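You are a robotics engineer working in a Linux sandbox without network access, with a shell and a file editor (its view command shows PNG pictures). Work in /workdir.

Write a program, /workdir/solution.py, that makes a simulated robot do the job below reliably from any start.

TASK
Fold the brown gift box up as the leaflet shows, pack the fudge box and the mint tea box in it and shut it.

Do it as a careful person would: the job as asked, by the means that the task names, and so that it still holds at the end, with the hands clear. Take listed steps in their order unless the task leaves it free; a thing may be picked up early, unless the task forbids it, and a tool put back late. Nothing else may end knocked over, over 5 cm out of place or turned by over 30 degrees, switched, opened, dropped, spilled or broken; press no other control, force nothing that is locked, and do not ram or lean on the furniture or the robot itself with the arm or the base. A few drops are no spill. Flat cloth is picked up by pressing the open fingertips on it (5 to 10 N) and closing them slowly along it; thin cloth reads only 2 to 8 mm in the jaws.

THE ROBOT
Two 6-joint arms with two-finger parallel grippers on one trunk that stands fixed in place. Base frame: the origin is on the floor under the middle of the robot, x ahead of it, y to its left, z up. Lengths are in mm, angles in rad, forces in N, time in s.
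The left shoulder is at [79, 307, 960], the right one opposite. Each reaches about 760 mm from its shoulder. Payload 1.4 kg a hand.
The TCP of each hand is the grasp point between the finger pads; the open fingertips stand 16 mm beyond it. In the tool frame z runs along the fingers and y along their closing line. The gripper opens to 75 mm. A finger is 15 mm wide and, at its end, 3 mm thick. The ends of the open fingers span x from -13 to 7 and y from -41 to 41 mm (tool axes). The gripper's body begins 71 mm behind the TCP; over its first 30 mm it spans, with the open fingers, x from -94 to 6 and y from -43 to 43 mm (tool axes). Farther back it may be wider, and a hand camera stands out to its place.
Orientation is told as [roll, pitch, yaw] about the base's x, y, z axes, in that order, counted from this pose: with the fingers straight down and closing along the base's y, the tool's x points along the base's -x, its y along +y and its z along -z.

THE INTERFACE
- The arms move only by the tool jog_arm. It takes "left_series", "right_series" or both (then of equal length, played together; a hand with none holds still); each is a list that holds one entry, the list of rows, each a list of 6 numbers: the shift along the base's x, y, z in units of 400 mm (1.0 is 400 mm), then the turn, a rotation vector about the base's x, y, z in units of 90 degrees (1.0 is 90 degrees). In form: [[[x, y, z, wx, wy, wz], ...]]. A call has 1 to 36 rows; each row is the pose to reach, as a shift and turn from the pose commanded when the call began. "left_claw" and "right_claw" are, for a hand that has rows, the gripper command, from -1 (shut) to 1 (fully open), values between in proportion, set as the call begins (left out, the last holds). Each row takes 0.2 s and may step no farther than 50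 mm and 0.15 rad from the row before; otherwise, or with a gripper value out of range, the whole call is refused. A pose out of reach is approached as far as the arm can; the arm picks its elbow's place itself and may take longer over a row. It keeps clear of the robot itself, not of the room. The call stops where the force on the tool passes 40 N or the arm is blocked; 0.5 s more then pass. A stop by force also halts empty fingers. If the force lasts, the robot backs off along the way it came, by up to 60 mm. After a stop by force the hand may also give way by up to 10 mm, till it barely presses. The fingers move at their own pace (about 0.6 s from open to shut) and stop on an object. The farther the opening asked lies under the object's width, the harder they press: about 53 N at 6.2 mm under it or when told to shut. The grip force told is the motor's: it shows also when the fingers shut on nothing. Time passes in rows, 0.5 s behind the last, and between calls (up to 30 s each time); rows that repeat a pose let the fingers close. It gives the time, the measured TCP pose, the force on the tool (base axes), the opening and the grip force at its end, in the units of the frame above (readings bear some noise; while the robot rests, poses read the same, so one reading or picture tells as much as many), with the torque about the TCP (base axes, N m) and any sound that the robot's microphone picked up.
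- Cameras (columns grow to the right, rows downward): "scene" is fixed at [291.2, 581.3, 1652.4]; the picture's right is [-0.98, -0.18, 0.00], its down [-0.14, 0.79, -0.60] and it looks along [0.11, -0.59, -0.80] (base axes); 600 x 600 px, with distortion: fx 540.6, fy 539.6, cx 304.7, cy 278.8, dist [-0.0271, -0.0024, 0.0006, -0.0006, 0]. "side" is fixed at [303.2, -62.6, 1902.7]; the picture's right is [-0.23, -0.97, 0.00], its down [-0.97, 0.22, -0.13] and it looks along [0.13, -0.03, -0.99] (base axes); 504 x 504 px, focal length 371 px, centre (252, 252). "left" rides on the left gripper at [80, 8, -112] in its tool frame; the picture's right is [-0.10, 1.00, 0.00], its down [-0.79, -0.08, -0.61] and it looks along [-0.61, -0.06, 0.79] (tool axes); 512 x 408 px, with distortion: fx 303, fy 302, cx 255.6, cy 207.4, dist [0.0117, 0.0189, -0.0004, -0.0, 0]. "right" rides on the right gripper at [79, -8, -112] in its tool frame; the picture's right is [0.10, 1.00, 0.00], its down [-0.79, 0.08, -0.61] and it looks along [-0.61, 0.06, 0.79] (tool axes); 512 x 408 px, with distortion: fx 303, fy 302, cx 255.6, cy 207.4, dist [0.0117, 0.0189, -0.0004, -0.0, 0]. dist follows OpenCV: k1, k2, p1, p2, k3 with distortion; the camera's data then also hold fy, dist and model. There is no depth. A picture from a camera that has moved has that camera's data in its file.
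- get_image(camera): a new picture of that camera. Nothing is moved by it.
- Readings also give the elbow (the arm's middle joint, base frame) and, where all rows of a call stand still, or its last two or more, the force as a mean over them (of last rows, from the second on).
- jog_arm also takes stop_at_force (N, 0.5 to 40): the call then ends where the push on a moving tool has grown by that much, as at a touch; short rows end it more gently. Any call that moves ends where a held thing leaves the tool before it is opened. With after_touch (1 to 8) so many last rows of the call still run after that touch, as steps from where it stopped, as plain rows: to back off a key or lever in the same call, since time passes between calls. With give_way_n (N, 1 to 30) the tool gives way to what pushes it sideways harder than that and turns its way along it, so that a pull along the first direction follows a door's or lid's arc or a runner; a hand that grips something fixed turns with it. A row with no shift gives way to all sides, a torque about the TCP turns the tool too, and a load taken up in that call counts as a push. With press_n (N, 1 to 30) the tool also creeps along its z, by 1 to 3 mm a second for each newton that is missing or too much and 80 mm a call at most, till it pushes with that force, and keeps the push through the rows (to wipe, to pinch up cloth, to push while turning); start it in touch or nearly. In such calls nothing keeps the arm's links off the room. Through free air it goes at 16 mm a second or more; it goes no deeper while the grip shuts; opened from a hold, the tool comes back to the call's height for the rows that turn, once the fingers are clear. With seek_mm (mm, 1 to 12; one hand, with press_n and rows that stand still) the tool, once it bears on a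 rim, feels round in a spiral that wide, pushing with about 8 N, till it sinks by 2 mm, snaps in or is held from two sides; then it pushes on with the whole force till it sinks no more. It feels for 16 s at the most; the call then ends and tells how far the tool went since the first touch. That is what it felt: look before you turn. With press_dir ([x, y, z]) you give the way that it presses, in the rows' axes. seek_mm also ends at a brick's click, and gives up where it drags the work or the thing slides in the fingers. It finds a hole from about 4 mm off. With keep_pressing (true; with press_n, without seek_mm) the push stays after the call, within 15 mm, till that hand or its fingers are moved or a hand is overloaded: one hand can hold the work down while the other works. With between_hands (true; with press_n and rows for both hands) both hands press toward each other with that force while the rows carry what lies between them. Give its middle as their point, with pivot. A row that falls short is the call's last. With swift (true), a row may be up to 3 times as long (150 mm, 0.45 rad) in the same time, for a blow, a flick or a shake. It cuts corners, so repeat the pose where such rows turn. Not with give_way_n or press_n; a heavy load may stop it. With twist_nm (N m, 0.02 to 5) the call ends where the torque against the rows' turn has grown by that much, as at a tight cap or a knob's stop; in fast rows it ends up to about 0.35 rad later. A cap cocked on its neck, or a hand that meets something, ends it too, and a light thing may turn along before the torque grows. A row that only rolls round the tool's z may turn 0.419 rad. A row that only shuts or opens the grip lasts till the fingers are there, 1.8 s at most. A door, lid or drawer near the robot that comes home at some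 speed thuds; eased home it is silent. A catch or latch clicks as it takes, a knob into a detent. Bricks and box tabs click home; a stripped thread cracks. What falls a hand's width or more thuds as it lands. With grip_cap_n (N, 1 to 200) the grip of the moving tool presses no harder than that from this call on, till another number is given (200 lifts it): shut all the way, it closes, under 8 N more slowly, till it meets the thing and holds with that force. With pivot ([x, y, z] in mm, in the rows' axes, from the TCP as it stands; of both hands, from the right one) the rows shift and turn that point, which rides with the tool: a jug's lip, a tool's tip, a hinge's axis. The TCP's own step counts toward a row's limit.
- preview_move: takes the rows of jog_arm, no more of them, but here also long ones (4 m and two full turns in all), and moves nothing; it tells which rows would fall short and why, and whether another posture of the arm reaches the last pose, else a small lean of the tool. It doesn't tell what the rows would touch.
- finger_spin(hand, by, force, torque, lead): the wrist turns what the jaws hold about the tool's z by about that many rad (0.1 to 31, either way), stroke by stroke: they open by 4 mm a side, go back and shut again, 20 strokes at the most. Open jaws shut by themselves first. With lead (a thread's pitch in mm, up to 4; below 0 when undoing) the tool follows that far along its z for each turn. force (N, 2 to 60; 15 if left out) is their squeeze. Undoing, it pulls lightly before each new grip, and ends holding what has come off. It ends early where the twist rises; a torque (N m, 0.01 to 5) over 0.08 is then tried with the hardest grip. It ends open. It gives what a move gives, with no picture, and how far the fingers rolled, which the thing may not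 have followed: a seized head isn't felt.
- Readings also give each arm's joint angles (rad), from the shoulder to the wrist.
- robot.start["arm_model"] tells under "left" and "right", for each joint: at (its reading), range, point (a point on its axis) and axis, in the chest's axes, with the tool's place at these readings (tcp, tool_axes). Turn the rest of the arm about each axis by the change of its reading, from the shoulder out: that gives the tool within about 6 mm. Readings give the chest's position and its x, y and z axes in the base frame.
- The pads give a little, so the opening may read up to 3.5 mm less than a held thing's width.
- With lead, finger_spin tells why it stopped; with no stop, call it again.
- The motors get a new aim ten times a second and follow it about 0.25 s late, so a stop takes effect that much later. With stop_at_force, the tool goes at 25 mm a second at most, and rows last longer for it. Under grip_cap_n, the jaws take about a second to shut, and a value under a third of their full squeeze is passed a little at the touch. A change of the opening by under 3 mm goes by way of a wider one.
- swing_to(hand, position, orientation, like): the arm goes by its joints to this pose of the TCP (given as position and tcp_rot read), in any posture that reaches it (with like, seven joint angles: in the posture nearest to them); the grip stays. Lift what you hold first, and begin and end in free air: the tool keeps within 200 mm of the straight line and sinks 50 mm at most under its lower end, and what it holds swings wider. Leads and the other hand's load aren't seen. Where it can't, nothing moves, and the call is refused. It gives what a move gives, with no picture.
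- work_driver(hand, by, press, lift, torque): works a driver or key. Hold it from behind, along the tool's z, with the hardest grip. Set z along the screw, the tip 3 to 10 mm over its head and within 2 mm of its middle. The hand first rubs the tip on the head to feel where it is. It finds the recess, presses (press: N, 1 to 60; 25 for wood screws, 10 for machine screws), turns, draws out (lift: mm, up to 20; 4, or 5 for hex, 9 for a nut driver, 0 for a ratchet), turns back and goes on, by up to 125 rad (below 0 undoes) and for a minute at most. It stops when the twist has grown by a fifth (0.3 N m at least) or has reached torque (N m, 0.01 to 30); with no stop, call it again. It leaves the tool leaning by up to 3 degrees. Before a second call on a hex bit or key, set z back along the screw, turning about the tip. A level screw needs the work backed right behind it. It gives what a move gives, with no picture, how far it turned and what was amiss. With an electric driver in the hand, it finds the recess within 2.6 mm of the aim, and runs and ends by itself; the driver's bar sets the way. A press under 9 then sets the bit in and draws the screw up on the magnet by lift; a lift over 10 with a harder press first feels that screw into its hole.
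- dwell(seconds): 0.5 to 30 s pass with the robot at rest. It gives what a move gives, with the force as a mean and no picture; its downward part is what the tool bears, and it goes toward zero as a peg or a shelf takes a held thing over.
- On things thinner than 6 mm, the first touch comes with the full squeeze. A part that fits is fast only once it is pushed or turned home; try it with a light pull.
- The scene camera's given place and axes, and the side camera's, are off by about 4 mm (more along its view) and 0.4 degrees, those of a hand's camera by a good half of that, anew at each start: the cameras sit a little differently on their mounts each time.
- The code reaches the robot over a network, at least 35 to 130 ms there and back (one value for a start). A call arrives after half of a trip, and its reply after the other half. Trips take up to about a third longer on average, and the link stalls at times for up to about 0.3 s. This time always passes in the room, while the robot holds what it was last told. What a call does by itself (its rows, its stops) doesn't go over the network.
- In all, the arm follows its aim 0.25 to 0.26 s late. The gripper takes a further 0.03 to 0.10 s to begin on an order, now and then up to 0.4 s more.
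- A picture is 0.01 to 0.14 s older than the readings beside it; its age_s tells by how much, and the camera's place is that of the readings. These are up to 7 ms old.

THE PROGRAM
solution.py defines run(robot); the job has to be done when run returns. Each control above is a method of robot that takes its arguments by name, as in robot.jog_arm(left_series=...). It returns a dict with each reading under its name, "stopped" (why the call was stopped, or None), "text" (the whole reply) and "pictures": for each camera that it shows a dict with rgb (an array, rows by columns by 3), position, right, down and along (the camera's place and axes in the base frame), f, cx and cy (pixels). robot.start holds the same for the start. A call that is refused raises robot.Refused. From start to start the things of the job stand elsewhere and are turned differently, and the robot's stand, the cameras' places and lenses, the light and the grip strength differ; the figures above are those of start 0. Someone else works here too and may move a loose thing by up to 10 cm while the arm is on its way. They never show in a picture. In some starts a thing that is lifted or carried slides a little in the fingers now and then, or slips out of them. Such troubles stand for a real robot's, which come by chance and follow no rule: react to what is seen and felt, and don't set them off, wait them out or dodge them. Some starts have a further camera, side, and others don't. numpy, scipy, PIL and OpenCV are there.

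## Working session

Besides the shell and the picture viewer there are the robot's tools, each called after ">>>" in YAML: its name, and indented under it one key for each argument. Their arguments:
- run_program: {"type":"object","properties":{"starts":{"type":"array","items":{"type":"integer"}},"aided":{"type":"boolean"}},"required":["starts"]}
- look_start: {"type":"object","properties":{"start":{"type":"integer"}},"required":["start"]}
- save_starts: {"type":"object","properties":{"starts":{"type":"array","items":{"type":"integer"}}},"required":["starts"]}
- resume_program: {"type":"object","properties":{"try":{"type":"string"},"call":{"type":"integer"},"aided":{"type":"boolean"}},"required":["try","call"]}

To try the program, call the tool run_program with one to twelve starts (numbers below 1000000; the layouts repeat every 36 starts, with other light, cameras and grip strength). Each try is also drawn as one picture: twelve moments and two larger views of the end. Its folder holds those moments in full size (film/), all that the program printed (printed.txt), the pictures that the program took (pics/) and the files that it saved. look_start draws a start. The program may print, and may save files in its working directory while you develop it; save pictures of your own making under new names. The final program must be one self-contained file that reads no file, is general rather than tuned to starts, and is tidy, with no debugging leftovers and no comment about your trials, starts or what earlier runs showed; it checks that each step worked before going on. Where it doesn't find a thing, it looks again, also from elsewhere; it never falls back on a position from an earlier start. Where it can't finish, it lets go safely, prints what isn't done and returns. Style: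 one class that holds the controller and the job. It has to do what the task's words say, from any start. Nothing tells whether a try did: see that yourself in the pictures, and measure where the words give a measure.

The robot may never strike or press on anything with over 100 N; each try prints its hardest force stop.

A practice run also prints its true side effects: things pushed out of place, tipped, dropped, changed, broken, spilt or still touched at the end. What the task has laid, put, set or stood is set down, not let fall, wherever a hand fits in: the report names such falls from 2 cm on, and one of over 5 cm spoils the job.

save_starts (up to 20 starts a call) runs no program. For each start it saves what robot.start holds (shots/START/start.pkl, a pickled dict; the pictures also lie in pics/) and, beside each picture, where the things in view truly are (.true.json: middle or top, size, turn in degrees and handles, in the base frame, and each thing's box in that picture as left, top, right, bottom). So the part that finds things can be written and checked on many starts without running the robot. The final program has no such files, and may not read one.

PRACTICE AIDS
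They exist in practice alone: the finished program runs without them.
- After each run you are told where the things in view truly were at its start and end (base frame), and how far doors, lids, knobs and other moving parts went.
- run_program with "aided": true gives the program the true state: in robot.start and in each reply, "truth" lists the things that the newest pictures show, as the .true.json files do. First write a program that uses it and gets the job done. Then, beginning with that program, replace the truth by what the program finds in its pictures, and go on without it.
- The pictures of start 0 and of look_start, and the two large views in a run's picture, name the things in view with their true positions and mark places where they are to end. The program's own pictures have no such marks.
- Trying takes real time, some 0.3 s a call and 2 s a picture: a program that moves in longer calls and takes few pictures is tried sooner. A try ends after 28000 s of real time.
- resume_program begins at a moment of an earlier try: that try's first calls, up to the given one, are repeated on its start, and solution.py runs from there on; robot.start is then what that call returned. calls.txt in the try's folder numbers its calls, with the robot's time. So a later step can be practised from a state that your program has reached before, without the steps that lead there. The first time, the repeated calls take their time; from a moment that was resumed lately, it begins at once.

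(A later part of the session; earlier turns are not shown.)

```bash
cd /workdir && cat src/e_fold.py
```

```text
    # ------------------------------------------------------------------ holding and moving the box

    def touch(self, hand, point, axes, way, push=(0, 0, 0), gap=0.0, box=None):
        """The pose in which the fingers' end, coming along this way, just meets a point."""
        corners = np.array([(x, s * (gap / 2 + 3), 0) for x in (-8, 6) for s in (1, -1)]) @ axes.T
        weights = np.exp(corners @ unit(way) / 1.5)
        return self.at(hand, point - weights @ corners / weights.sum(), axes, push, box)

    def pad(self, hand, point, axes, finger, push=(0, 0, 0), gap=OPEN):
        """The pose in which the end of one finger's pad is at a point; finger is 1 or -1 along the tool's y."""
        return self.at(hand, point - axes[:, 1] * finger * gap / 2, axes, push)

    def hold(self, hand, spot, axes, force=20.0, above=60):
        """Sets a shut hand on the card from above and leaves it pressing there."""
        def pose(height, push=0.0):
            return self.touch(hand, vec(*spot, 3) - axes[:, 2] * (height - 3), axes, DOWN, push * DOWN)

        self.move({hand: [pose(above), pose(12)]}, gaps={hand: 0})
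        self.move({hand: [pose(3), pose(3, force)]}, step=5)

    def feel_table(self, hand, pose):
        """Goes to a pose in which a finger should just touch the table, presses lightly and learns where it does."""
        tip, axes, _ = pose
        self.move({hand: [(tip + (0, 0, 10), axes, np.zeros(3)), pose, (tip, axes, 6 * DOWN)]}, step=12, rest=1)
        self.arms[hand].rise += np.clip(self.true_pose(hand)[0][2] - tip[2], -8, 8)
        self.trace(f'felt {self.arms[hand].rise:.1f}')

    def check_card(self, hand):
        if not 0.8 < self.gap(hand) < 8:
            raise RuntimeError(f'the {hand} hand has no card between its fingers')

    def miss(self, hand):
        """Where a fingertip is, from where it should be."""
        return self.true_pose(hand)[0] - self.true_pose(hand, self.arms[hand].aim)[0]

    def astray(self, hand):
        return np.linalg.norm(self.miss(hand))

    def draw_back(self, hand, way, **options):
        """Ends a hand's push and draws it back along its fingers."""
        tip, axes, _ = self.true_pose(hand, self.arms[hand].aim)
        self.move({hand: [(tip - back * axes[:, 2], axes, np.zeros(3)) for back in (0, 15, way)]}, **options)

    def lift(self, hand, height=60, **options):
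        """Takes a hand straight up."""
        tip, axes, _ = self.true_pose(hand, self.arms[hand].aim)
        self.move({hand: [(tip, axes, np.zeros(3)), (tip + (0, 0, height), axes, np.zeros(3))]}, **options)

    def drag(self, goal, force=7.0, above=60):
        """Slides the blank to a new pose under two fingertips."""
        def pose(hand, spot, box, height=3.0, push=0.0):
            point = turn('z', box[2]) @ vec(*spot, height) + (*box[:2], 0)
            return self.touch(hand, point * (1, SIDE[hand], 1), tool(22, 8, -75), DOWN, push * DOWN, box=np.zeros(3))

        def cost(hand, spot):
            x, y, _ = middle = (self.box + goal) / 2
            room = min(20, *(self.room(hand, pose(hand, spot, box)) for box in (self.box, goal)))
            return np.linalg.norm(pose(hand, spot, middle)[0][:2] - (max(x, 350), y + SIDE[hand] * 220)) - 8 * room

        def poses(*where):
            return {hand: pose(hand, spots[hand], *where) for hand in HANDS}

        def ways(*stages):
            return {hand: [stage[hand] for stage in stages] for hand in HANDS}

        flat = SPOTS[:2] if any(self.angles.values()) else SPOTS
        spots = {hand: min(flat, key=lambda spot: cost(hand, spot)) for hand in HANDS}
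        self.move(ways(poses(self.box, above), poses(self.box, 12)), gaps=dict.fromkeys(HANDS, 0))
        self.move(ways(poses(self.box, 3), poses(self.box, 3, force)), step=5)
        stages = []
        for before, box in zip(np.linspace(self.box, goal, 7), np.linspace(self.box, goal, 7)[1:]):
            start, stage = poses(before, 3), poses(box, 3, force)
            stages.append({hand: (tip, axes, push + 0.4 * force * (tip - start[hand][0]) / (np.linalg.norm(tip - start[hand][0]) + 1))
                           for hand, (tip, axes, push) in stage.items()})
        self.move(ways(*stages), step=12)
        for _ in range(3):
            misses = {hand: (tip - self.true_pose(hand)[0]) * (1, 1, 0) for hand, (tip, _, _) in stages[-1].items()}
            self.trace('drag')
            if max(map(np.linalg.norm, misses.values())) < 4:
                break
            self.move({hand: (self.true_pose(hand, self.arms[hand].aim)[0] + misses[hand], *stages[-1][hand][1:])
                       for hand in HANDS}, step=8, rest=1)
        self.move(ways(poses(goal, 3, force), poses(goal, 3), poses(goal, 15), poses(goal, above)), step=15)
        self.box = np.array(goal, float)

    # ------------------------------------------------------------------ folding

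    def trace(self, tag):
        pass

    def pinch_up(self, hand, hinge, edge, axes, angle=50, press=21.0, above=60):
        """Pinches a flat flap between its hinge and its free edge and rocks the hand, which bends the flap up."""
        hinge, edge = vec(*hinge, 3), vec(*edge, 3)
        along, width = unit(edge - hinge), np.linalg.norm(edge - hinge)
        foot = edge - (OPEN - 6) * along

        def pose(degrees, height=0.0, force=0.0, gap=OPEN):
            rock = expm(np.cross(along, -DOWN) * np.radians(degrees - tilt))
            return self.at(hand, foot + rock @ along * gap / 2 - height * DOWN, rock @ axes, force * DOWN)

        for tilt in (2.0, 2.8, 1.0, 2.0, 3.3, 0.3):
            self.move({hand: [pose(0, above), pose(0, 35)]}, gaps={hand: OPEN}, grip_cap_n=200)
            self.measure(by=hand)
            self.move({hand: [pose(0, 10), pose(0, 5), pose(0), pose(0, 0, press)]}, step=8, rest=1)
            self.grip({hand: 0}, rows=5, grip_cap_n=14)
            gap = self.gap(hand)
            self.trace('pinched')
            if gap > width - 4:
                self.move({hand: [pose(degrees, 0, press, gap) for degrees in np.linspace(0, angle, 9)[1:]]},
                          step=8, firm=False)
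                self.trace('rocked')
            if self.gap(hand) > width - 8 and gap > width - 4:
                self.move({hand: [pose(angle, 0, 4), pose(angle - 6, 0, 2), pose(angle - 12, 8), pose(angle - 25, above)]},
                          step=15, gaps={hand: OPEN}, grip_cap_n=200)
                self.renew_command()
                return
            self.lift(hand, 25, gaps={hand: self.gap(hand) + 4})
            self.renew_command()
        raise RuntimeError('a flap could not be lifted')

    def fold_front_wall(self):
        def pose(angle, pushing=True, offset=(0, 0, 0)):
            fold = turn('y', angle)
            radius = np.interp(angle, (20, 45, 70, 90), (61, 55, 52, 44))
            sink = np.interp(angle, (20, 45, 70, 85), (15, 10, 4, 0))
            force = np.interp(angle, (20, 50, 135, 146), (3.5, 4.5, 7, 10)) * pushing
            way = turn('y', max(angle, np.interp(angle, (20, 40), (90, 70))))[:, 2]
            return self.touch('right', vec(-64, 55, 1.5) + fold @ vec(-radius, 0, -1.5 - sink) + offset,
                              tool(28, np.interp(angle, (40, 130), (5, 25)), -90), way, force * way)

        holding = tool(33, -5, -90)
        self.move({'right': pose(20, False, (-12, 0, 90)), 'left': self.at('left', (38, 85, 80), holding)},
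                  gaps=dict.fromkeys(HANDS, 0))
        self.hold('left', (38, 35), holding, 18)
        self.measure('front wall', by='right')
        start = np.clip(self.angles['front wall'], 20, 45)
        self.move({'right': [pose(start, False, (-12, 0, z)) for z in (40, 0)]})
        for angles in ([start], np.linspace(start, 55, 5)[1:], (65, 75, 90), (100, 110, 120, 130, 138, 146)):
            self.move({'right': [pose(angle) for angle in angles]}, step=8, rest=1)
            self.trace(angles[-1])
            if self.astray('right') > 28:
                raise RuntimeError('the front wall does not give way')
        self.wait(6)
        self.move({'right': [pose(angle, False) for angle in (120, 100, 80, 70)] + [pose(70, False, (0, 0, 70))]}, step=15)
        self.lift('left', 90)
        self.angles.update({'front wall': 86, 'floor': ROCKED})

    def fold_back_wall(self):
        def gripping(angle, out=0.0, slant=26):
            fold = turn('y', -angle)
            ear = fold @ turn('x', np.interp(angle, (35, 70, 115, 160), (8, 0, 0, -22)))
            axes = ear @ turn('z', -slant) @ tool(90)
            return self.at('left', vec(64, 100, 1.5) + ear @ vec(42, 40 + out, 0), axes)

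        def under(back, height):
            axes = turn('z', -26) @ turn('y', 4) @ tool(62)
            return self.pad('left', vec(104 + back * sin(26), 140 + back * cos(26), height), axes, 1, gap=44)

        holding = tool(30, 10, -90)
        self.swing({'left': under(45, 60)}, {'left': 44})
        self.move({'right': self.at('right', (0, 100, 100), holding)}, gaps={'right': 0})
        self.hold('right', (15, 45), holding, 12)
        self.angles['floor'] = 0
        self.measure('back wall', 'left back ear')
        self.feel_table('left', under(42, 2.5))
        self.move({'left': [under(42, 9), under(30, 7.5), under(0, 8)]}, step=12)
        self.trace(14)
        self.move({'left': gripping(35)}, step=12, rest=3, gaps={'left': 0})
        self.trace(35)
        self.check_card('left')
        self.park('right')
        start, goal = self.box.copy(), vec(410, -45, 7)
        for angles in ((45, 55, 65, 75, 85, 95), (105, 115, 125), (135, 145, 152, 160)):
            way = []
            for angle in angles:
                self.box = start + np.clip((angle - 65) / 60, 0, 1) * (goal - start)
                way.append(gripping(angle))
            self.move({'left': way}, step=12, rest=1)
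            self.trace(angle)
        self.wait(6)
        start, goal, way = self.box.copy(), vec(390, 0, 0), []
        for angle in (145, 130, 110, 95, 88):
            self.box = start + np.clip((140 - angle) / 45, 0, 1) * (goal - start)
            way.append(gripping(angle))
        self.move({'left': way}, step=15)
        self.angles['back wall'] = 86
        self.grip({'left': 42})
        self.move({'left': [gripping(88, 30, 28), gripping(88, 60, 45)]})
        self.trace(75)

    def hold_front_wall(self, hand, place):
        """Grips the front wall from above, slides the box to this place and holds it down there."""
        axes = tool(33, 0, -90)

        def pose(back, press=0.0):
            return self.at(hand, vec(-65, 45, 35) - axes[:, 2] * back, axes, press * DOWN)

        self.move({hand: [pose(110), pose(55)]}, gaps={hand: 56})
        self.move({hand: pose(0)}, step=15)
        self.grip({hand: 0}, rows=4)
        self.check_card(hand)
        self.box = np.array(place, float)
        self.move({hand: [pose(0), pose(0, 11)]}, step=10)
        self.trace('held')

    def hold_back_ear(self, hand):
        """Grips a folded back ear lightly and presses it down on the floor, which stands the back wall upright."""
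        def pose(wall, back=0.0, press=0.0):
            axes = tool(-2, 0.75 * wall - 37, 0)
            return self.at(hand, vec(64, 100, 1.5) + turn('y', -wall) @ vec(37, 0, 48) - axes[:, 2] * back, axes, press * DOWN)

        self.move({hand: [pose(70, 100), pose(70, 50)]}, gaps={hand: 50})
        self.move({hand: pose(70)}, step=15)
        self.grip({hand: 0.6}, rows=4)
        self.trace('ear gripped')
        self.move({hand: [pose(82, 0, 2), pose(91, 0, 4), pose(91, 0, 16)]}, step=6, rest=1)
        self.trace('ear held')

    def let_go(self, hand, gap=45):
        """Ends a hand's push, opens it and draws it back along its fingers."""
        tip, axes, _ = self.true_pose(hand, self.arms[hand].aim)
        self.move({hand: (tip, axes, np.zeros(3))})
        self.grip({hand: gap}, rows=2)
        self.move({hand: (tip - 80 * axes[:, 2], axes, np.zeros(3))}, step=20)

    def sweep(self, hand, hinge, leans, force, far):
        """Sweeps a flap far inward about an upright hinge with a shut hand, so that it comes to rest square."""
        s = np.sign(hinge[0])

        def pose(angle, pushing=True, offset=(0, 0, 0)):
            axes = tool(*(np.interp(angle, (0, 90, 150), row) for row in leans))
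            way = vec(-s * cos(angle), -sin(angle), 0)
            point = hinge + 44 * vec(-s * sin(angle), cos(angle), 0) - 1.5 * way + offset
            point[2] = min(point[2], 160)
            return self.touch(hand, point, axes, way, pushing * np.interp(angle, (0, 150), (0, force)) * way)

        self.move({hand: [pose(-50, False, (0, 70, 90)), pose(-50, False, (0, 45, 25))]}, gaps={hand: 0})
        self.move({hand: [pose(angle) for angle in (-50, -25, 0, 25, 50, 75)]}, step=12)
        self.trace('half')
        self.move({hand: [pose(angle) for angle in np.linspace(95, far, 4)]}, step=10, rest=1)
        self.trace('far')
        self.wait(5)
        self.move({hand: [pose(angle, False) for angle in (125, 95, 65)] + [pose(65, False, (0, 50, 70))]}, step=15)
        self.trace('left')

    def fold_ear(self, hand, wall):
        if wall == 'back':
            self.sweep(hand, vec(65, 100, 24), ((45, 45, 45), (30, 33, 35), (20, 20, 34)), 2.2, 152)
        else:
            self.sweep(hand, vec(-65, 100, 24), ((28, 40, 42), (20, 12, -5), (-90, -85, -75)), 2.2, 152)
        self.angles[f'{hand} {wall} ear'] = 90

    def side_point(self, outer, roll, reach):
        """A point on the inner wall's outside, and the way into the card there; roll is the turn from the outer wall."""
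        top, inner = outer + roll / 4, outer + roll
        way = vec(0, -sin(inner), cos(inner))
        return vec(0, 103.3 + 65 * cos(outer) + 6.7 * cos(top) + reach * cos(inner),
                   1.5 + 65 * sin(outer) + 6.7 * sin(top) + reach * sin(inner)) - 1.5 * way, way

    def raise_side(self, hand):
        """Stands a side's outer wall up."""
        def pose(radius, angle, out, force=0.0):
            way = vec(0, -sin(angle), cos(angle))
            point = vec(0, 103.3 + radius * cos(angle), 1.5 + radius * sin(angle)) - 1.5 * way
            return self.touch(hand, point, tool(out, 25, 0), way, force * way)

        def low(v, z, out=55):
            return self.touch(hand, vec(0, v, z), tool(out, 25, 0), DOWN)

        self.move({hand: [low(265, 50), low(262, 25)]}, gaps={hand: 0})
        self.measure(hand + ' inner wall', by=hand)
        self.feel_table(hand, low(258, 0))
        self.move({hand: [low(258, 7), low(245, 6), low(222, 6)]}, step=10)
        self.move({hand: [pose(118, 10, 55), pose(117, 20, 55, 1), pose(115, 35, 52, 1), pose(113, 50, 48, 1),
                          pose(111, 62, 45, 1), pose(109, 74, 42, 1)]}, step=12, rest=4)
        self.trace('lifted')
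        self.move({hand: [pose(110, 50, 48), pose(110, 28, 55), pose(100, 14, 55), pose(76, 16, 55)]}, step=15, rest=1)
        self.trace('deep')
        self.move({hand: [pose(74, angle, 58 - angle / 5, 0.5 + angle / 60) for angle in (25, 40, 55, 70, 85, 98)]}, step=10, rest=1)
        self.trace('up')
        self.wait(5)
        self.move({hand: [pose(74, angle, 58 - angle / 5) for angle in (80, 60, 45)] + [pose(115, 48, 40)]}, step=20)
        self.trace('rests')
        self.angles[hand + ' outer wall'] = 50

    def roll_side(self, hand):
        """Rolls the inner wall over with one finger while the other backs the outer wall, and presses it home."""
        def pose(outer, roll, out, gap, back=0.0):
            point, way = self.side_point(outer, roll, 47)
            axes = tool(out, np.interp(roll, (60, 150), (28, 45)), 0)
            return self.pad(hand, point + (15, 0, 0) - (back + np.interp(roll, (30, 100), (3, 0))) * way, axes, -1, gap=gap)

        def backing(v, z, out):
            return self.pad(hand, vec(15, v, z), tool(out, 28, 0), 1, gap=66)

        if self.angles[hand + ' inner wall'] < 50:
            self.move({hand: pose(50, 21, 38, OPEN, 20)}, gaps={hand: OPEN})
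            self.move({hand: [pose(50, 21, 38, OPEN), pose(90, 35, 32, OPEN), pose(92, 60, 30, OPEN)]}, step=10)
        else:
            self.move({hand: backing(185, 60, 45)}, gaps={hand: 66})
            self.move({hand: [backing(150, 32, 45), backing(125, 40, 45), backing(105, 48, 42)]}, step=10)
        self.trace('roll 60')
        for roll, out, gap in (90, 26, 66), (120, 10, 50), (150, 0, 32), (170, 0, 17):
            self.move({hand: [pose(90, roll - 12, out + 4, gap), pose(90, roll, out, gap)]}, step=8, gaps={hand: gap}, rest=1)
            self.trace(f'roll {roll}')
            if self.astray(hand) > 24 or self.gap(hand) > gap + 8:
                raise RuntimeError('the side wall does not roll over')
            self.angles.update({hand + ' wall top': 0.2 * roll, hand + ' inner wall': 0.45 * roll})

    def press_home(self, hand):
        """Presses a rolled side wall down with the gripper's throat, squeezing it lightly, till its tabs click in."""
        def astride(top, press=0.0):
            axes = tool(0, 45, 0)
            return self.at(hand, vec(-32, 100, top) - axes @ THROAT, axes, press * DOWN)

        self.clicks = 0
        self.move({hand: astride(76)}, gaps={hand: 9.3}, rest=2)
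        self.box[1] += SIDE[hand] * (self.place_of(hand)[1] - 100)
        self.trace('loose')
        self.arms[hand].bears = THROAT
        for press, gap in ((16, 9.3), (26, 9.3), (32, 9.3), (32, 8.6), (35, 8.0), (37, 9.3)):
            self.move({hand: astride(69, press)}, step=4, gaps={hand: gap}, rest=4)
            self.trace(f'press {press} {gap}')
            if self.clicks >= 2:
                break
        self.move({hand: astride(69)})
        self.arms[hand].bears = np.zeros(3)
        self.grip({hand: 30})
        self.lift(hand, 80)
        if self.clicks < 2:
            raise RuntimeError('its tabs did not click home')
        self.angles.update({'back wall': 88, 'front wall': 88, f'{hand} outer wall': 90, f'{hand} wall top': 80,
                            f'{hand} inner wall': 100})
        self.trace('free')
```

```bash
cd /workdir && cat src/c_eye.py
```

```text
    # ------------------------------------------------------------------ the cameras

    def look(self, name):
        """A new picture with its camera's true place, and what its colours say about each pixel."""
        picture = self.robot.get_image(camera=name)['pictures'][name]
        axes = Rotation.from_matrix(np.c_[picture['right'], picture['down'], picture['along']]).as_matrix()
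        view = SimpleNamespace(
            name=name, position=np.array(picture['position']), axes=axes, centre=vec(picture['cx'], picture['cy']),
            focal=vec(picture['f'], picture.get('fy', picture['f'])), lens=picture.get('dist', np.zeros(5)))
        if name in HANDS:
            view.joints = self.joints(name)
            tip, axes = self.chain(name, self.motors(name))[:2]
            view.tip, view.tool, _ = self.true_pose(name)
            view.position = view.tip + view.tool @ (axes.T @ (view.position - tip) + self.arms[name].camera_shift)
            view.axes = view.tool @ axes.T @ view.axes
        else:
            view.tip = view.position
            view = self.shifted(view, self.fixed[name])
        red, green, blue = np.log(cv2.GaussianBlur(picture['rgb'].astype(np.float32), (0, 0), 0.7) + 4).transpose(2, 0, 1)
        warm, light, tint = red - blue, (red + green + blue) / 3, green - red
        view.clear = self.clear_of_arms(view, light.shape)
        if name not in self.tones:
            seen = view.clear & self.draw(view, [self.rectangle(300, 750, -450, 450)], light.shape)
            seen &= light > np.percentile(light[seen], 35) if seen.any() else False
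            grey = seen & (warm < np.percentile(warm[seen], 15) + 0.15) if seen.any() else view.clear
            self.tones[name] = [np.median(layer[grey]) for layer in (warm, light, tint)]
        warm, view.light, view.tint = (layer - tone for layer, tone in zip((warm, light, tint), self.tones[name]))
        colour = np.clip(view.light + 2.4, 0, 1)
        view.items = dict(zip(ITEMS, ((-2 * view.tint - np.clip(warm, 0, 1.1)) * colour > 0.16, view.tint * colour > 0.11)))
        view.warm = warm + 0.55 * np.clip(view.light, -0.9, 0)
        lit = view.clear & (view.light > -1.15)
        view.card = np.clip((view.warm - 0.22) / 0.14, -1, 1) * lit
        return view

    @staticmethod
    def shifted(view, change):
        """The view after its hand, or a fixed camera, has shifted and turned a little."""
        view, spin = copy(view), expm(change[3:])
        view.position = view.tip + change[:3] + spin @ (view.position - view.tip)
        view.axes = spin @ view.axes
        return view

    @staticmethod
    def project(view, points):
        """Pixels of points, and their depths."""
        seen = (points - view.position) @ view.axes
        depth = seen[..., 2]
        flat = seen[..., :2] / np.maximum(depth, 5)[..., None]
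        square = np.minimum((flat ** 2).sum(-1, keepdims=True), 1.5)
        flat = flat * (1 + square * (view.lens[0] + square * view.lens[1]))
        return flat * view.focal + view.centre, depth

    @staticmethod
    def rectangle(x0, x1, y0, y1):
        return np.array([(x0, y0, TABLE), (x1, y0, TABLE), (x1, y1, TABLE), (x0, y1, TABLE)], float)

    def draw(self, view, polygons, shape=None):
        """The pixels that these polygons cover."""
        mask = np.zeros(view.card.shape if shape is None else shape, np.uint8)
        for polygon in polygons:
            if np.linalg.norm(polygon[2] - polygon[0]) > 400:
                polygon = np.linspace(polygon, np.roll(polygon, -1, 0), 20, False, axis=1).reshape(-1, 3)
            pixels, depth = self.project(view, polygon)
            if (depth > 10).sum() > 2:
                cv2.fillPoly(mask, [np.round(pixels[depth > 10] * 8).astype(np.int32)], 1, shift=3)
        return mask > 0

    def cover(self, view, solid, mask=None):
        """Marks the pixels that a convex solid covers."""
        mask = np.zeros(view.card.shape, np.uint8) if mask is None else mask
        pixels, depth = self.project(view, solid)
        if (depth > 10).sum() > 2:
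            cv2.fillConvexPoly(mask, cv2.convexHull(np.round(pixels[depth > 10] * 8).astype(np.int32)), 1, shift=3)
        return mask > 0

    def clear_of_arms(self, view, shape):
        """The pixels that the robot's trunk, arms and fingers leave free."""
        mask = np.zeros(shape, np.uint8)
        self.cover(view, np.array([(x, y, z) for x in (-120, 25, 152) for y in range(-450, 451, 60) for z in TRUNK]), mask)
        for hand in HANDS:
            tip, axes, _ = self.true_pose(hand)
            _, _, axis, point = self.chain(hand, self.joints(hand))
            solids = [np.r_[FINGER * (1, 0, 1), FINGER][[0, 1, 2, k, 6, 7, 8, 9, k + 7, 13]] * (1, s, 1)
                      + (0, s * self.gap(hand) / 2, 0) for s in (1, -1) for k in (2, 3, 4, 5)]
            solids.append(np.array([(x, y, z) for x in (-94, 6) for y in (-46, 46) for z in (-85, -115)]))
            for solid in solids:
                self.cover(view, tip + solid @ axes.T, mask)
            if hand == view.name:
                continue
            wrist, camera = tip + axes @ vec(-44, 0, -125), tip + axes @ vec(80, 0, -128)
            elbow = point[2] + 55 * unit(np.cross(point[3] - point[2], axis[2]) * np.sign(axis[2] @ np.cross(
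                point[2] - point[1], point[3] - point[2])))
            for start, end, radius in ((point[0], point[1], 60), (point[1], point[2], 48), (point[2], elbow, 52),
                                       (elbow, point[3], 42), (point[3], wrist, 42), (wrist, camera, 12),
                                       (camera, camera, 26), (point[4], point[4] + 40 * SIDE[hand] * axis[4], 42)):
                for pixel, depth in zip(*self.project(view, np.linspace(start, end, 10))):
                    if depth > radius:
                        cv2.circle(mask, tuple(map(int, pixel)), int(view.focal[0] * radius / depth), 1, -1)
        return cv2.dilate(mask, np.ones((11, 11) if view.name in HANDS else (5, 5))) == 0

    def from_above(self, view, layer, height=0.0):
        """A picture's layer as a map of the plane at this height over the table."""
        pixels, depth = self.project(view, np.dstack([MAP_X, MAP_Y, np.full_like(MAP_X, TABLE + height)]))
        pixels = np.where(depth[..., None] > 20, pixels, -9).astype(np.float32)
        return cv2.remap(layer.astype(np.float32), pixels[..., 0], pixels[..., 1], cv2.INTER_LINEAR)

    @staticmethod
    def search(evidence, outlines, margin, yaws):
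        """The x, y and yaw at which a shape, with a margin of something else round it, fits a map best."""
        half = int(max(np.abs(outline).max() for outline in outlines) * 1.1 / CELL) + margin + 2
        best = -np.inf, None
        for yaw in yaws:
            inside = np.zeros((2 * half + 1,) * 2, np.uint8)
            for outline in outlines:
                cells = (outline[:, :2] @ turn('z', yaw)[:2, :2].T)[:, ::-1] / CELL + half
                cv2.fillPoly(inside, [np.round(cells * 8).astype(np.int32)], 1, shift=3)
            around = cv2.dilate(inside, np.ones((2 * margin + 1,) * 2)) - inside
            kernel = (inside / inside.sum() - around / max(around.sum(), 1)).astype(np.float32) / 2
            score = cv2.filter2D(evidence.astype(np.float32), -1, kernel, borderType=cv2.BORDER_CONSTANT)
            cell = np.unravel_index(score.argmax(), score.shape)
            if score[cell] > best[0]:
                best = score[cell], vec(MAP_X[cell], MAP_Y[cell], yaw)
        return best

    @staticmethod
    def climb(score, x, steps, rounds=4):
        """Pattern search for the best score, with steps that halve."""
        best = score(x)
        for steps in (np.diag(steps) / 2 ** k for k in range(rounds)):
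            for _ in range(12):
                before = best
                for step in np.r_[steps, -steps]:
                    value = score(x + step)
                    if value > best:
                        best, x = value, x + step
                if best == before:
                    break
        return x

    def find_edges(self, view, polygons, reach):
        """Points along the polygons' outline, and how far off the edge of card lies from each."""
        corners = np.vstack(polygons)
        offsets = np.cumsum([0] + [len(polygon) for polygon in polygons])
        following = np.concatenate([np.roll(np.arange(a, b), -1) for a, b in zip(offsets, offsets[1:])])
        counts = (np.linalg.norm(corners[following] - corners, axis=1) // 6).astype(int)
        first = np.repeat(np.arange(len(corners)), counts)
        share = np.concatenate([(np.arange(n) + 0.5) / n for n in counts if n])[:, None]
        blend = np.zeros((len(first), len(corners)))
        np.put_along_axis(blend, np.c_[first, following[first]], np.c_[1 - share, share], 1)
        pixels, depth = self.project(view, blend @ corners)
        along = self.project(view, blend @ corners + 0.01 * (corners[following] - corners)[first])[0] - pixels
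        normal = along[:, ::-1] * (1, -1) / (np.linalg.norm(along, axis=1, keepdims=True) + 1e-9)

        def sample(layer, distances, outside=0.0):
            spots = pixels[:, None] + normal[:, None] * np.asarray(distances)[:, None]
            return map_coordinates(layer.astype(np.float32), [spots[..., 1], spots[..., 0]], order=1, cval=outside)

        covered = self.draw(view, polygons)
        normal *= np.sign(sample(covered, [-2.5]) - sample(covered, [2.5]))
        keep = (depth > 40) & (sample(covered, [2.5, 5]).max(1) < 0.1) & (sample(view.clear, [-4, 0, 4]).min(1) > 0.9)
        blend, pixels, normal = blend[keep], pixels[keep], normal[keep]
        distances = np.arange(-reach - 3, reach + 3.1, 0.5)
        card, warm, light, clear = (sample(layer, distances) for layer in (view.card, view.warm, view.light, view.clear))
        inner, outer = slice(4, -8), slice(8, -4)
        score = (np.minimum(warm[:, inner], 0.5) - np.maximum(warm[:, outer], 0)) * 3
        score += np.clip(light[:, inner] - light[:, outer], 0, 0.6) * 1.5
        score *= (card[:, :-12] > 0.2) & (card[:, 12:] < 0.1) & (clear[:, :-12] > 0.9) & (clear[:, 12:] > 0.9)
        distances = distances[6:-6]
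        peak = score.max(1, keepdims=True, initial=0)
        weight = np.clip(score - 0.6 * peak, 0, None) * (np.abs(distances - distances[score.argmax(1)][:, None]) < 2)
        offset = (weight * distances).sum(1) / (weight.sum(1) + 1e-9)
        return blend, normal, (pixels * normal).sum(1) + offset, peak[:, 0] > 0.35

    def match(self, scene, x, spread, reaches, slack=None):
        """Fits x so that each outline in scene(x), a list of (view, polygons), lies on the edges seen.

        Gives x, what the pictures tell about it (inverse covariance) and the share of the outline found.
        """
        count = len(x)
        slack = [1e-3] * len(scene(x)) if slack is None else slack
        prior = np.diag(np.r_[spread, np.repeat(slack, 2)] ** -2.0)
        start, change = x, np.zeros(len(prior))
        for reach in reaches:
            edges = [self.find_edges(view, polygons, reach) for view, polygons in scene(x)]
            found = np.concatenate([edge[3] for edge in edges])

            def misses(x):
                return np.concatenate([(self.project(view, blend @ np.vstack(polygons))[0] * normal).sum(1) - target
                                       for (view, polygons), (blend, normal, target, _) in zip(scene(x), edges)])

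            miss = misses(x)
            slope = np.zeros((len(miss), len(prior)))
            slope[:, :count] = np.array([(misses(x + step) - miss) / step.sum() for step in np.diag(spread) / 100]).T
            rows = np.cumsum([0] + [len(edge[3]) for edge in edges])
            for i, edge in enumerate(edges):
                slope[rows[i]:rows[i + 1], count + 2 * i:count + 2 * i + 2] = edge[1]
            miss = miss - slope[:, :count] @ change[:count]
            for i in range(6):
                weight = 0.3 * found / (1 + ((miss + slope @ change) / max(reach / (2 + i), 0.7)) ** 2)
                told = slope.T @ (slope * weight[:, None])
                change = -np.linalg.solve(told + prior, slope.T @ (weight * miss))
            x = start + change[:count]
        hits = found & (np.abs(miss + slope @ change) < 1.5)
        return x, told[:count, :count], hits.sum() / (len(hits) + 15)

    # ------------------------------------------------------------------ the things on the table

    def panels(self, box=None, angles=None, level=1.5):
        """The outlines of the box's panels in the base frame; level is the depth within the card."""
        x, y, yaw = self.box if box is None else box
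        angles = {**self.angles, **(angles or {})}
        frames, outlines = {None: (turn('z', yaw), vec(x, y, TABLE + 1.5))}, []
        for name, (parent, point, axis, outline) in PANELS.items():
            rotation, shift = frames[parent]
            fold, point = expm(vec(*axis, 0) * np.radians(angles[name])), vec(*point, 0)
            frames[name] = rotation, shift = rotation @ fold, shift + rotation @ (point - fold @ point)
            outlines.append(np.c_[outline, np.full(len(outline), level - 1.5)] @ rotation.T + shift)
        return outlines

    def find_blank(self, views):
        """Finds the flat blank and gives how sure that is."""
        weights = [0.4 if view.name in HANDS else 1.0 for view in views]
        maps = [weight * self.from_above(view, view.card * (view.warm < 0.66)) for weight, view in zip(weights, views)]
        evidence = sum(maps) / np.maximum(sum(np.abs(layer) for layer in maps), 0.4)
        flat = [np.array(panel[3], float) for panel in PANELS.values()]
        score, box = self.search(evidence, flat, 4, np.arange(-180, 180, 5))
        self.box, _, _ = self.match(lambda box: [(view, self.panels(box, level=3)) for view in views], box,
                                    vec(20, 20, 5), (8, 5, 3, 3), [30 if view.name in HANDS else 3 for view in views])
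        return score

    def align_fixed(self, views):
        """Sets each fixed camera so that it sees the flat blank where it is taken to be."""
        flat = self.panels(level=3)
        for view in views:
            change, _, support = self.match(lambda x: [(self.shifted(view, x), flat)], np.zeros(6),
                                            vec(5, 5, 5, 0.008, 0.008, 0.008), (8, 5, 3, 3))
            if support > 0.3:
                self.fixed[view.name] = self.fixed[view.name] + change

    def learn_errors(self, view, sightings):
        """Learns from a hand's picture of the flat blank how its readings are off. Gives whether it fitted."""
        arm, flat = self.arms[view.name], self.panels(level=3)
        _, _, jacobian, effect = self.error_model(view.name, view.joints)
        play = jacobian @ jacobian.T * np.radians(0.2) ** 2 + np.diag(vec(0.5, 0.5, 0.5, 0.002, 0.002, 0.002) ** 2)
        doubt = effect @ arm.doubt @ effect.T + play
        spread, change = np.sqrt(np.diag(doubt)), np.zeros(6)
        if spread[3:].max() > 0.015:
            def overlap(x):
                inside = self.draw(self.shifted(view, x), flat)
                return 2 * view.card[inside].sum() - view.card[cv2.dilate(np.uint8(inside), np.ones((21, 21))) > 0].sum()

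            change = self.climb(overlap, change, spread, 3)
        change, told, support = self.match(lambda x: [(self.shifted(view, x), flat)], change, 2 * spread, (14, 8, 5, 3, 3))
        if support < 0.6:
            return False
        sightings.append((effect, effect @ arm.errors + change, np.linalg.solve(np.eye(6) + told @ play, told)))
        trust = np.ones(len(sightings))
        for _ in range(8):
            arm.doubt = np.linalg.inv(np.diag(HIDDEN ** -2.0) + sum(
                share * effect.T @ weight @ effect for share, (effect, _, weight) in zip(trust, sightings)))
            arm.errors = arm.doubt @ sum(
                share * effect.T @ weight @ seen for share, (effect, seen, weight) in zip(trust, sightings))
            trust = [1 / (1 + (seen - effect @ arm.errors) @ weight @ (seen - effect @ arm.errors) / 15)
                     for effect, seen, weight in sightings]
        return trust[-1] > 0.3

    def learn_fingertips(self, hand, views):
        """Finds where the camera sits against the open fingertips, from their corners in its pictures."""
        view, arm = views[-1], self.arms[hand]
        light = np.percentile([other.light for other in views], 70, axis=0).astype(np.float32)
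        corners = np.array([(APEX[0], s * (self.gap(hand) / 2 + APEX[1]), 0) for s in (1, -1)]) @ view.tool.T + view.tip
        seen = []
        for x, y in self.project(view, corners)[0].astype(int):
            window = cv2.resize(np.exp(light[y - 22:y + 22, x - 22:x + 22]), None, fx=4, fy=4, interpolation=cv2.INTER_CUBIC)
            dark = window < (np.median(window[:30]) + np.percentile(window[-30:], 10)) / 2
            labels = cv2.connectedComponents(np.uint8(dark))[1]
            rows, columns = np.nonzero(labels == np.bincount(labels[-1], labels[-1] > 0).argmax())
            top = rows < rows.min() + 8
            seen.append(vec(columns[top].mean(), rows[top].mean()) / 4 + (x - 22.375, y - 22.375))

        def miss(shift):
            return (self.project(view, corners - view.tool @ shift)[0] - seen).ravel()

        slope = np.array([miss(step) - miss(np.zeros(3)) for step in np.eye(3)]).T
        shift = -np.linalg.solve(slope.T @ slope + 0.1 * np.eye(3), slope.T @ miss(np.zeros(3)))
        if np.abs(shift).max() < 7 and np.abs(miss(shift)).max() < 2.5:
            arm.camera_shift = arm.camera_shift + shift
            arm.errors[15:18] -= shift

    def map_room(self, views):
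        """Finds the table's edges, and the left front corner and the turn of the leaflet that stands on it."""
        seen = [self.from_above(view, view.clear) > 0.99 for view in views]
        grey = sum(self.from_above(view, (view.card < -0.3) * 2.0 - 1) * mask for view, mask in zip(views, seen))
        grey = np.clip(grey / np.maximum(sum(seen), 1), -0.6, 0.6) - 0.05
        grey[self.footprint(self.panels(), 10)] = 0.5

        def best_run(profile):
            total = np.r_[0, np.cumsum(profile)]
            return np.unravel_index(np.triu(total[None] - total[:, None]).argmax(), (len(total),) * 2)

        front, back = best_run(grey[:, np.abs(MAP_Y[0]) < 350].sum(1))
        right, left = best_run(grey[front:front + int(350 / CELL)].sum(0))
        self.table = MAP_X[front, 0], MAP_X[back - 1, 0], MAP_Y[0, right], MAP_Y[0, left - 1]

        rises, counts = np.zeros_like(MAP_X), np.zeros_like(MAP_X)
        for view in views:
            paper = self.from_above(view, view.light + 0.5 * view.warm)
            usable = self.from_above(view, view.clear & (view.card < 0.7)) > 0.99
            usable = usable[:-3] & usable[3:]
            rises[1:-2] += (np.clip(paper[3:] - paper[:-3], 0, 0.35) - 0.12) * usable
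            counts[1:-2] += usable
        rises = np.where(MAP_X > self.table[0] + 250, rises / (counts + 0.5), -0.1)
        rises[self.footprint(self.panels(), 0)] = -0.1
        strip = np.array([(-4, LEAFLET[0] / 2), (4, LEAFLET[0] / 2), (4, -LEAFLET[0] / 2), (-4, -LEAFLET[0] / 2)])
        _, (x, y, yaw) = self.search(rises, [strip], 0, np.arange(-35, 35, 1.5))
        self.leaflet = vec(x - sin(yaw) * LEAFLET[0] / 2, y + cos(yaw) * LEAFLET[0] / 2, yaw)

    @staticmethod
    def footprint(polygons, margin):
        """The map's cells under these polygons or within the margin of them."""
        mask = np.zeros(MAP_X.shape, np.uint8)
        for polygon in polygons:
            cells = (polygon[:, 1::-1] - (MAP_Y[0, 0], MAP_X[0, 0])) / CELL
            cv2.fillPoly(mask, [np.round(cells * 8).astype(np.int32)], 1, shift=3)
        return cv2.distanceTransform(1 - mask, cv2.DIST_L2, 3) * CELL <= margin

    def leaflet_faces(self):
        """The leaflet's foot and its leaning board."""
        width, depth, height = LEAFLET
        foot = np.array([(0, 0, 0), (depth, 0, 0), (depth, -width, 0), (0, -width, 0)])
        board = np.array([(0, 0, 0), (0.53 * height, 0, height), (0.53 * height, -width, height), (0, -width, 0)])
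        return [face @ turn('z', self.leaflet[2]).T + (*self.leaflet[:2], TABLE) for face in (foot, board)]

    def look_at_table(self, names=None):
        """Pictures in which only what has the bare table behind it counts."""
        views = [self.look(name) for name in names or (*HANDS, *self.fixed)]
        for view in views:
            size = np.ones((13, 13) if view.name in HANDS else (5, 5))
            bare = self.draw(view, [self.rectangle(*self.table)]) & ~self.draw(view, self.leaflet_faces())
            view.clear &= cv2.erode(np.uint8(bare), size) > 0
            view.card = view.card * view.clear * (view.tint > -0.45)
        return views

    def measure(self, *hinges, by=None, views=None, wide=False):
        """Measures where the box stands, as one hand sees it if that is named, and the angles of these hinges.

        Gives the share of the box's outline that was found.
        """
        views = views or self.look_at_table()

        def outlines(x):
            return self.panels(x[:3], dict(zip(hinges, x[3:])))

        def overlap(x):
            polygons = outlines(x)
            return sum(view.card[self.draw(view, polygons)].sum() / (3 if view.name in HANDS else 1) for view in views)

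        x = np.r_[self.box, [self.angles[name] for name in hinges]]
        if wide:
            seeds = [x + np.r_[dx, dy, yaw, np.zeros(len(hinges))] for yaw in (-30, -15, 0, 15, 30)
                     for dx in range(-120, 121, 30) for dy in range(-120, 121, 30)]
            x = max(seeds, key=overlap)
        x = self.climb(overlap, x, np.r_[16, 16, 4, [16] * len(hinges)], 3)
        x, _, support = self.match(lambda x: [(view, polygons) for polygons in [outlines(x)] for view in views], x,
                                   np.r_[5, 5, 2, [6] * len(hinges)], (5, 3, 3),
                                   [0.5 if view.name == by else 3.0 if view.name in HANDS else 0.7 for view in views])
        self.box = x[:3]
        self.angles.update(zip(hinges, x[3:]))
        return support

    def shows(self, views, name, instead):
        """How far the pictures speak for a hinge's supposed angle (1) or for another one instead (-1)."""
        supposed, other = self.panels(), self.panels(angles={name: instead})
        votes = np.concatenate([((self.draw(view, supposed) * 1.0 - self.draw(view, other)) * view.card).ravel()
                                / (3 if view.name in HANDS else 1) for view in views])
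        return votes.sum() / (np.abs(votes).sum() + 30)

    @staticmethod
    def item_corners(name, place, height=0.0):
        return (CORNERS * ITEMS[name]) @ turn('z', place[2]).T + (*place[:2], TABLE + height)

    def spot_item(self, name, views):
        """Where on the table a small box lies in these pictures, or None."""
        maps = [cv2.morphologyEx(self.from_above(view, view.items[name] & view.clear, 15), cv2.MORPH_CLOSE, np.ones((5, 5)))
                for view in views]
        seen = sum(self.from_above(view, view.clear, 15) for view in views)
        evidence = (2 * np.clip(1.5 * sum(maps) / np.maximum(seen, 0.7), 0, 1) - 1) * np.minimum(seen, 1)
        evidence[~self.footprint([self.rectangle(*self.table)], 20)] = -1
        outline = (CORNERS * ITEMS[name])[[0, 2, 6, 4]]
        score, place = self.search(evidence, [outline], 3, np.arange(-90, 90, 6))
        return place if score > 0.4 else None

    def fit_item(self, name, view, corners, x, steps):
        """Fits x so that the solid corners(x) covers a small box in a picture. Also gives how well it does."""
        pixels = cv2.morphologyEx(np.uint8(view.items[name] & view.clear), cv2.MORPH_OPEN, np.ones((3, 3)))
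        labels = cv2.connectedComponents(cv2.dilate(pixels, np.ones((15, 15))))[1] * pixels
        votes = np.bincount(labels[self.cover(view, corners(x))], minlength=2)[1:]
        if votes.max() < 100:
            return x, 0.0
        blob = cv2.findNonZero(np.uint8(np.isin(labels, 1 + np.flatnonzero(votes > 0.1 * votes.max()))))
        shape = cv2.fillConvexPoly(np.zeros_like(pixels), cv2.convexHull(blob), 1) > 0
        known = view.clear & (shape | (view.light < 0.35))
        evidence = (2.0 * shape - 1) * known
        x = self.climb(lambda x: evidence[self.cover(view, corners(x))].sum(), x, steps, 5)
        model = self.cover(view, corners(x))
        return x, (model & shape & known).sum() / ((model | shape) & known).sum()
```

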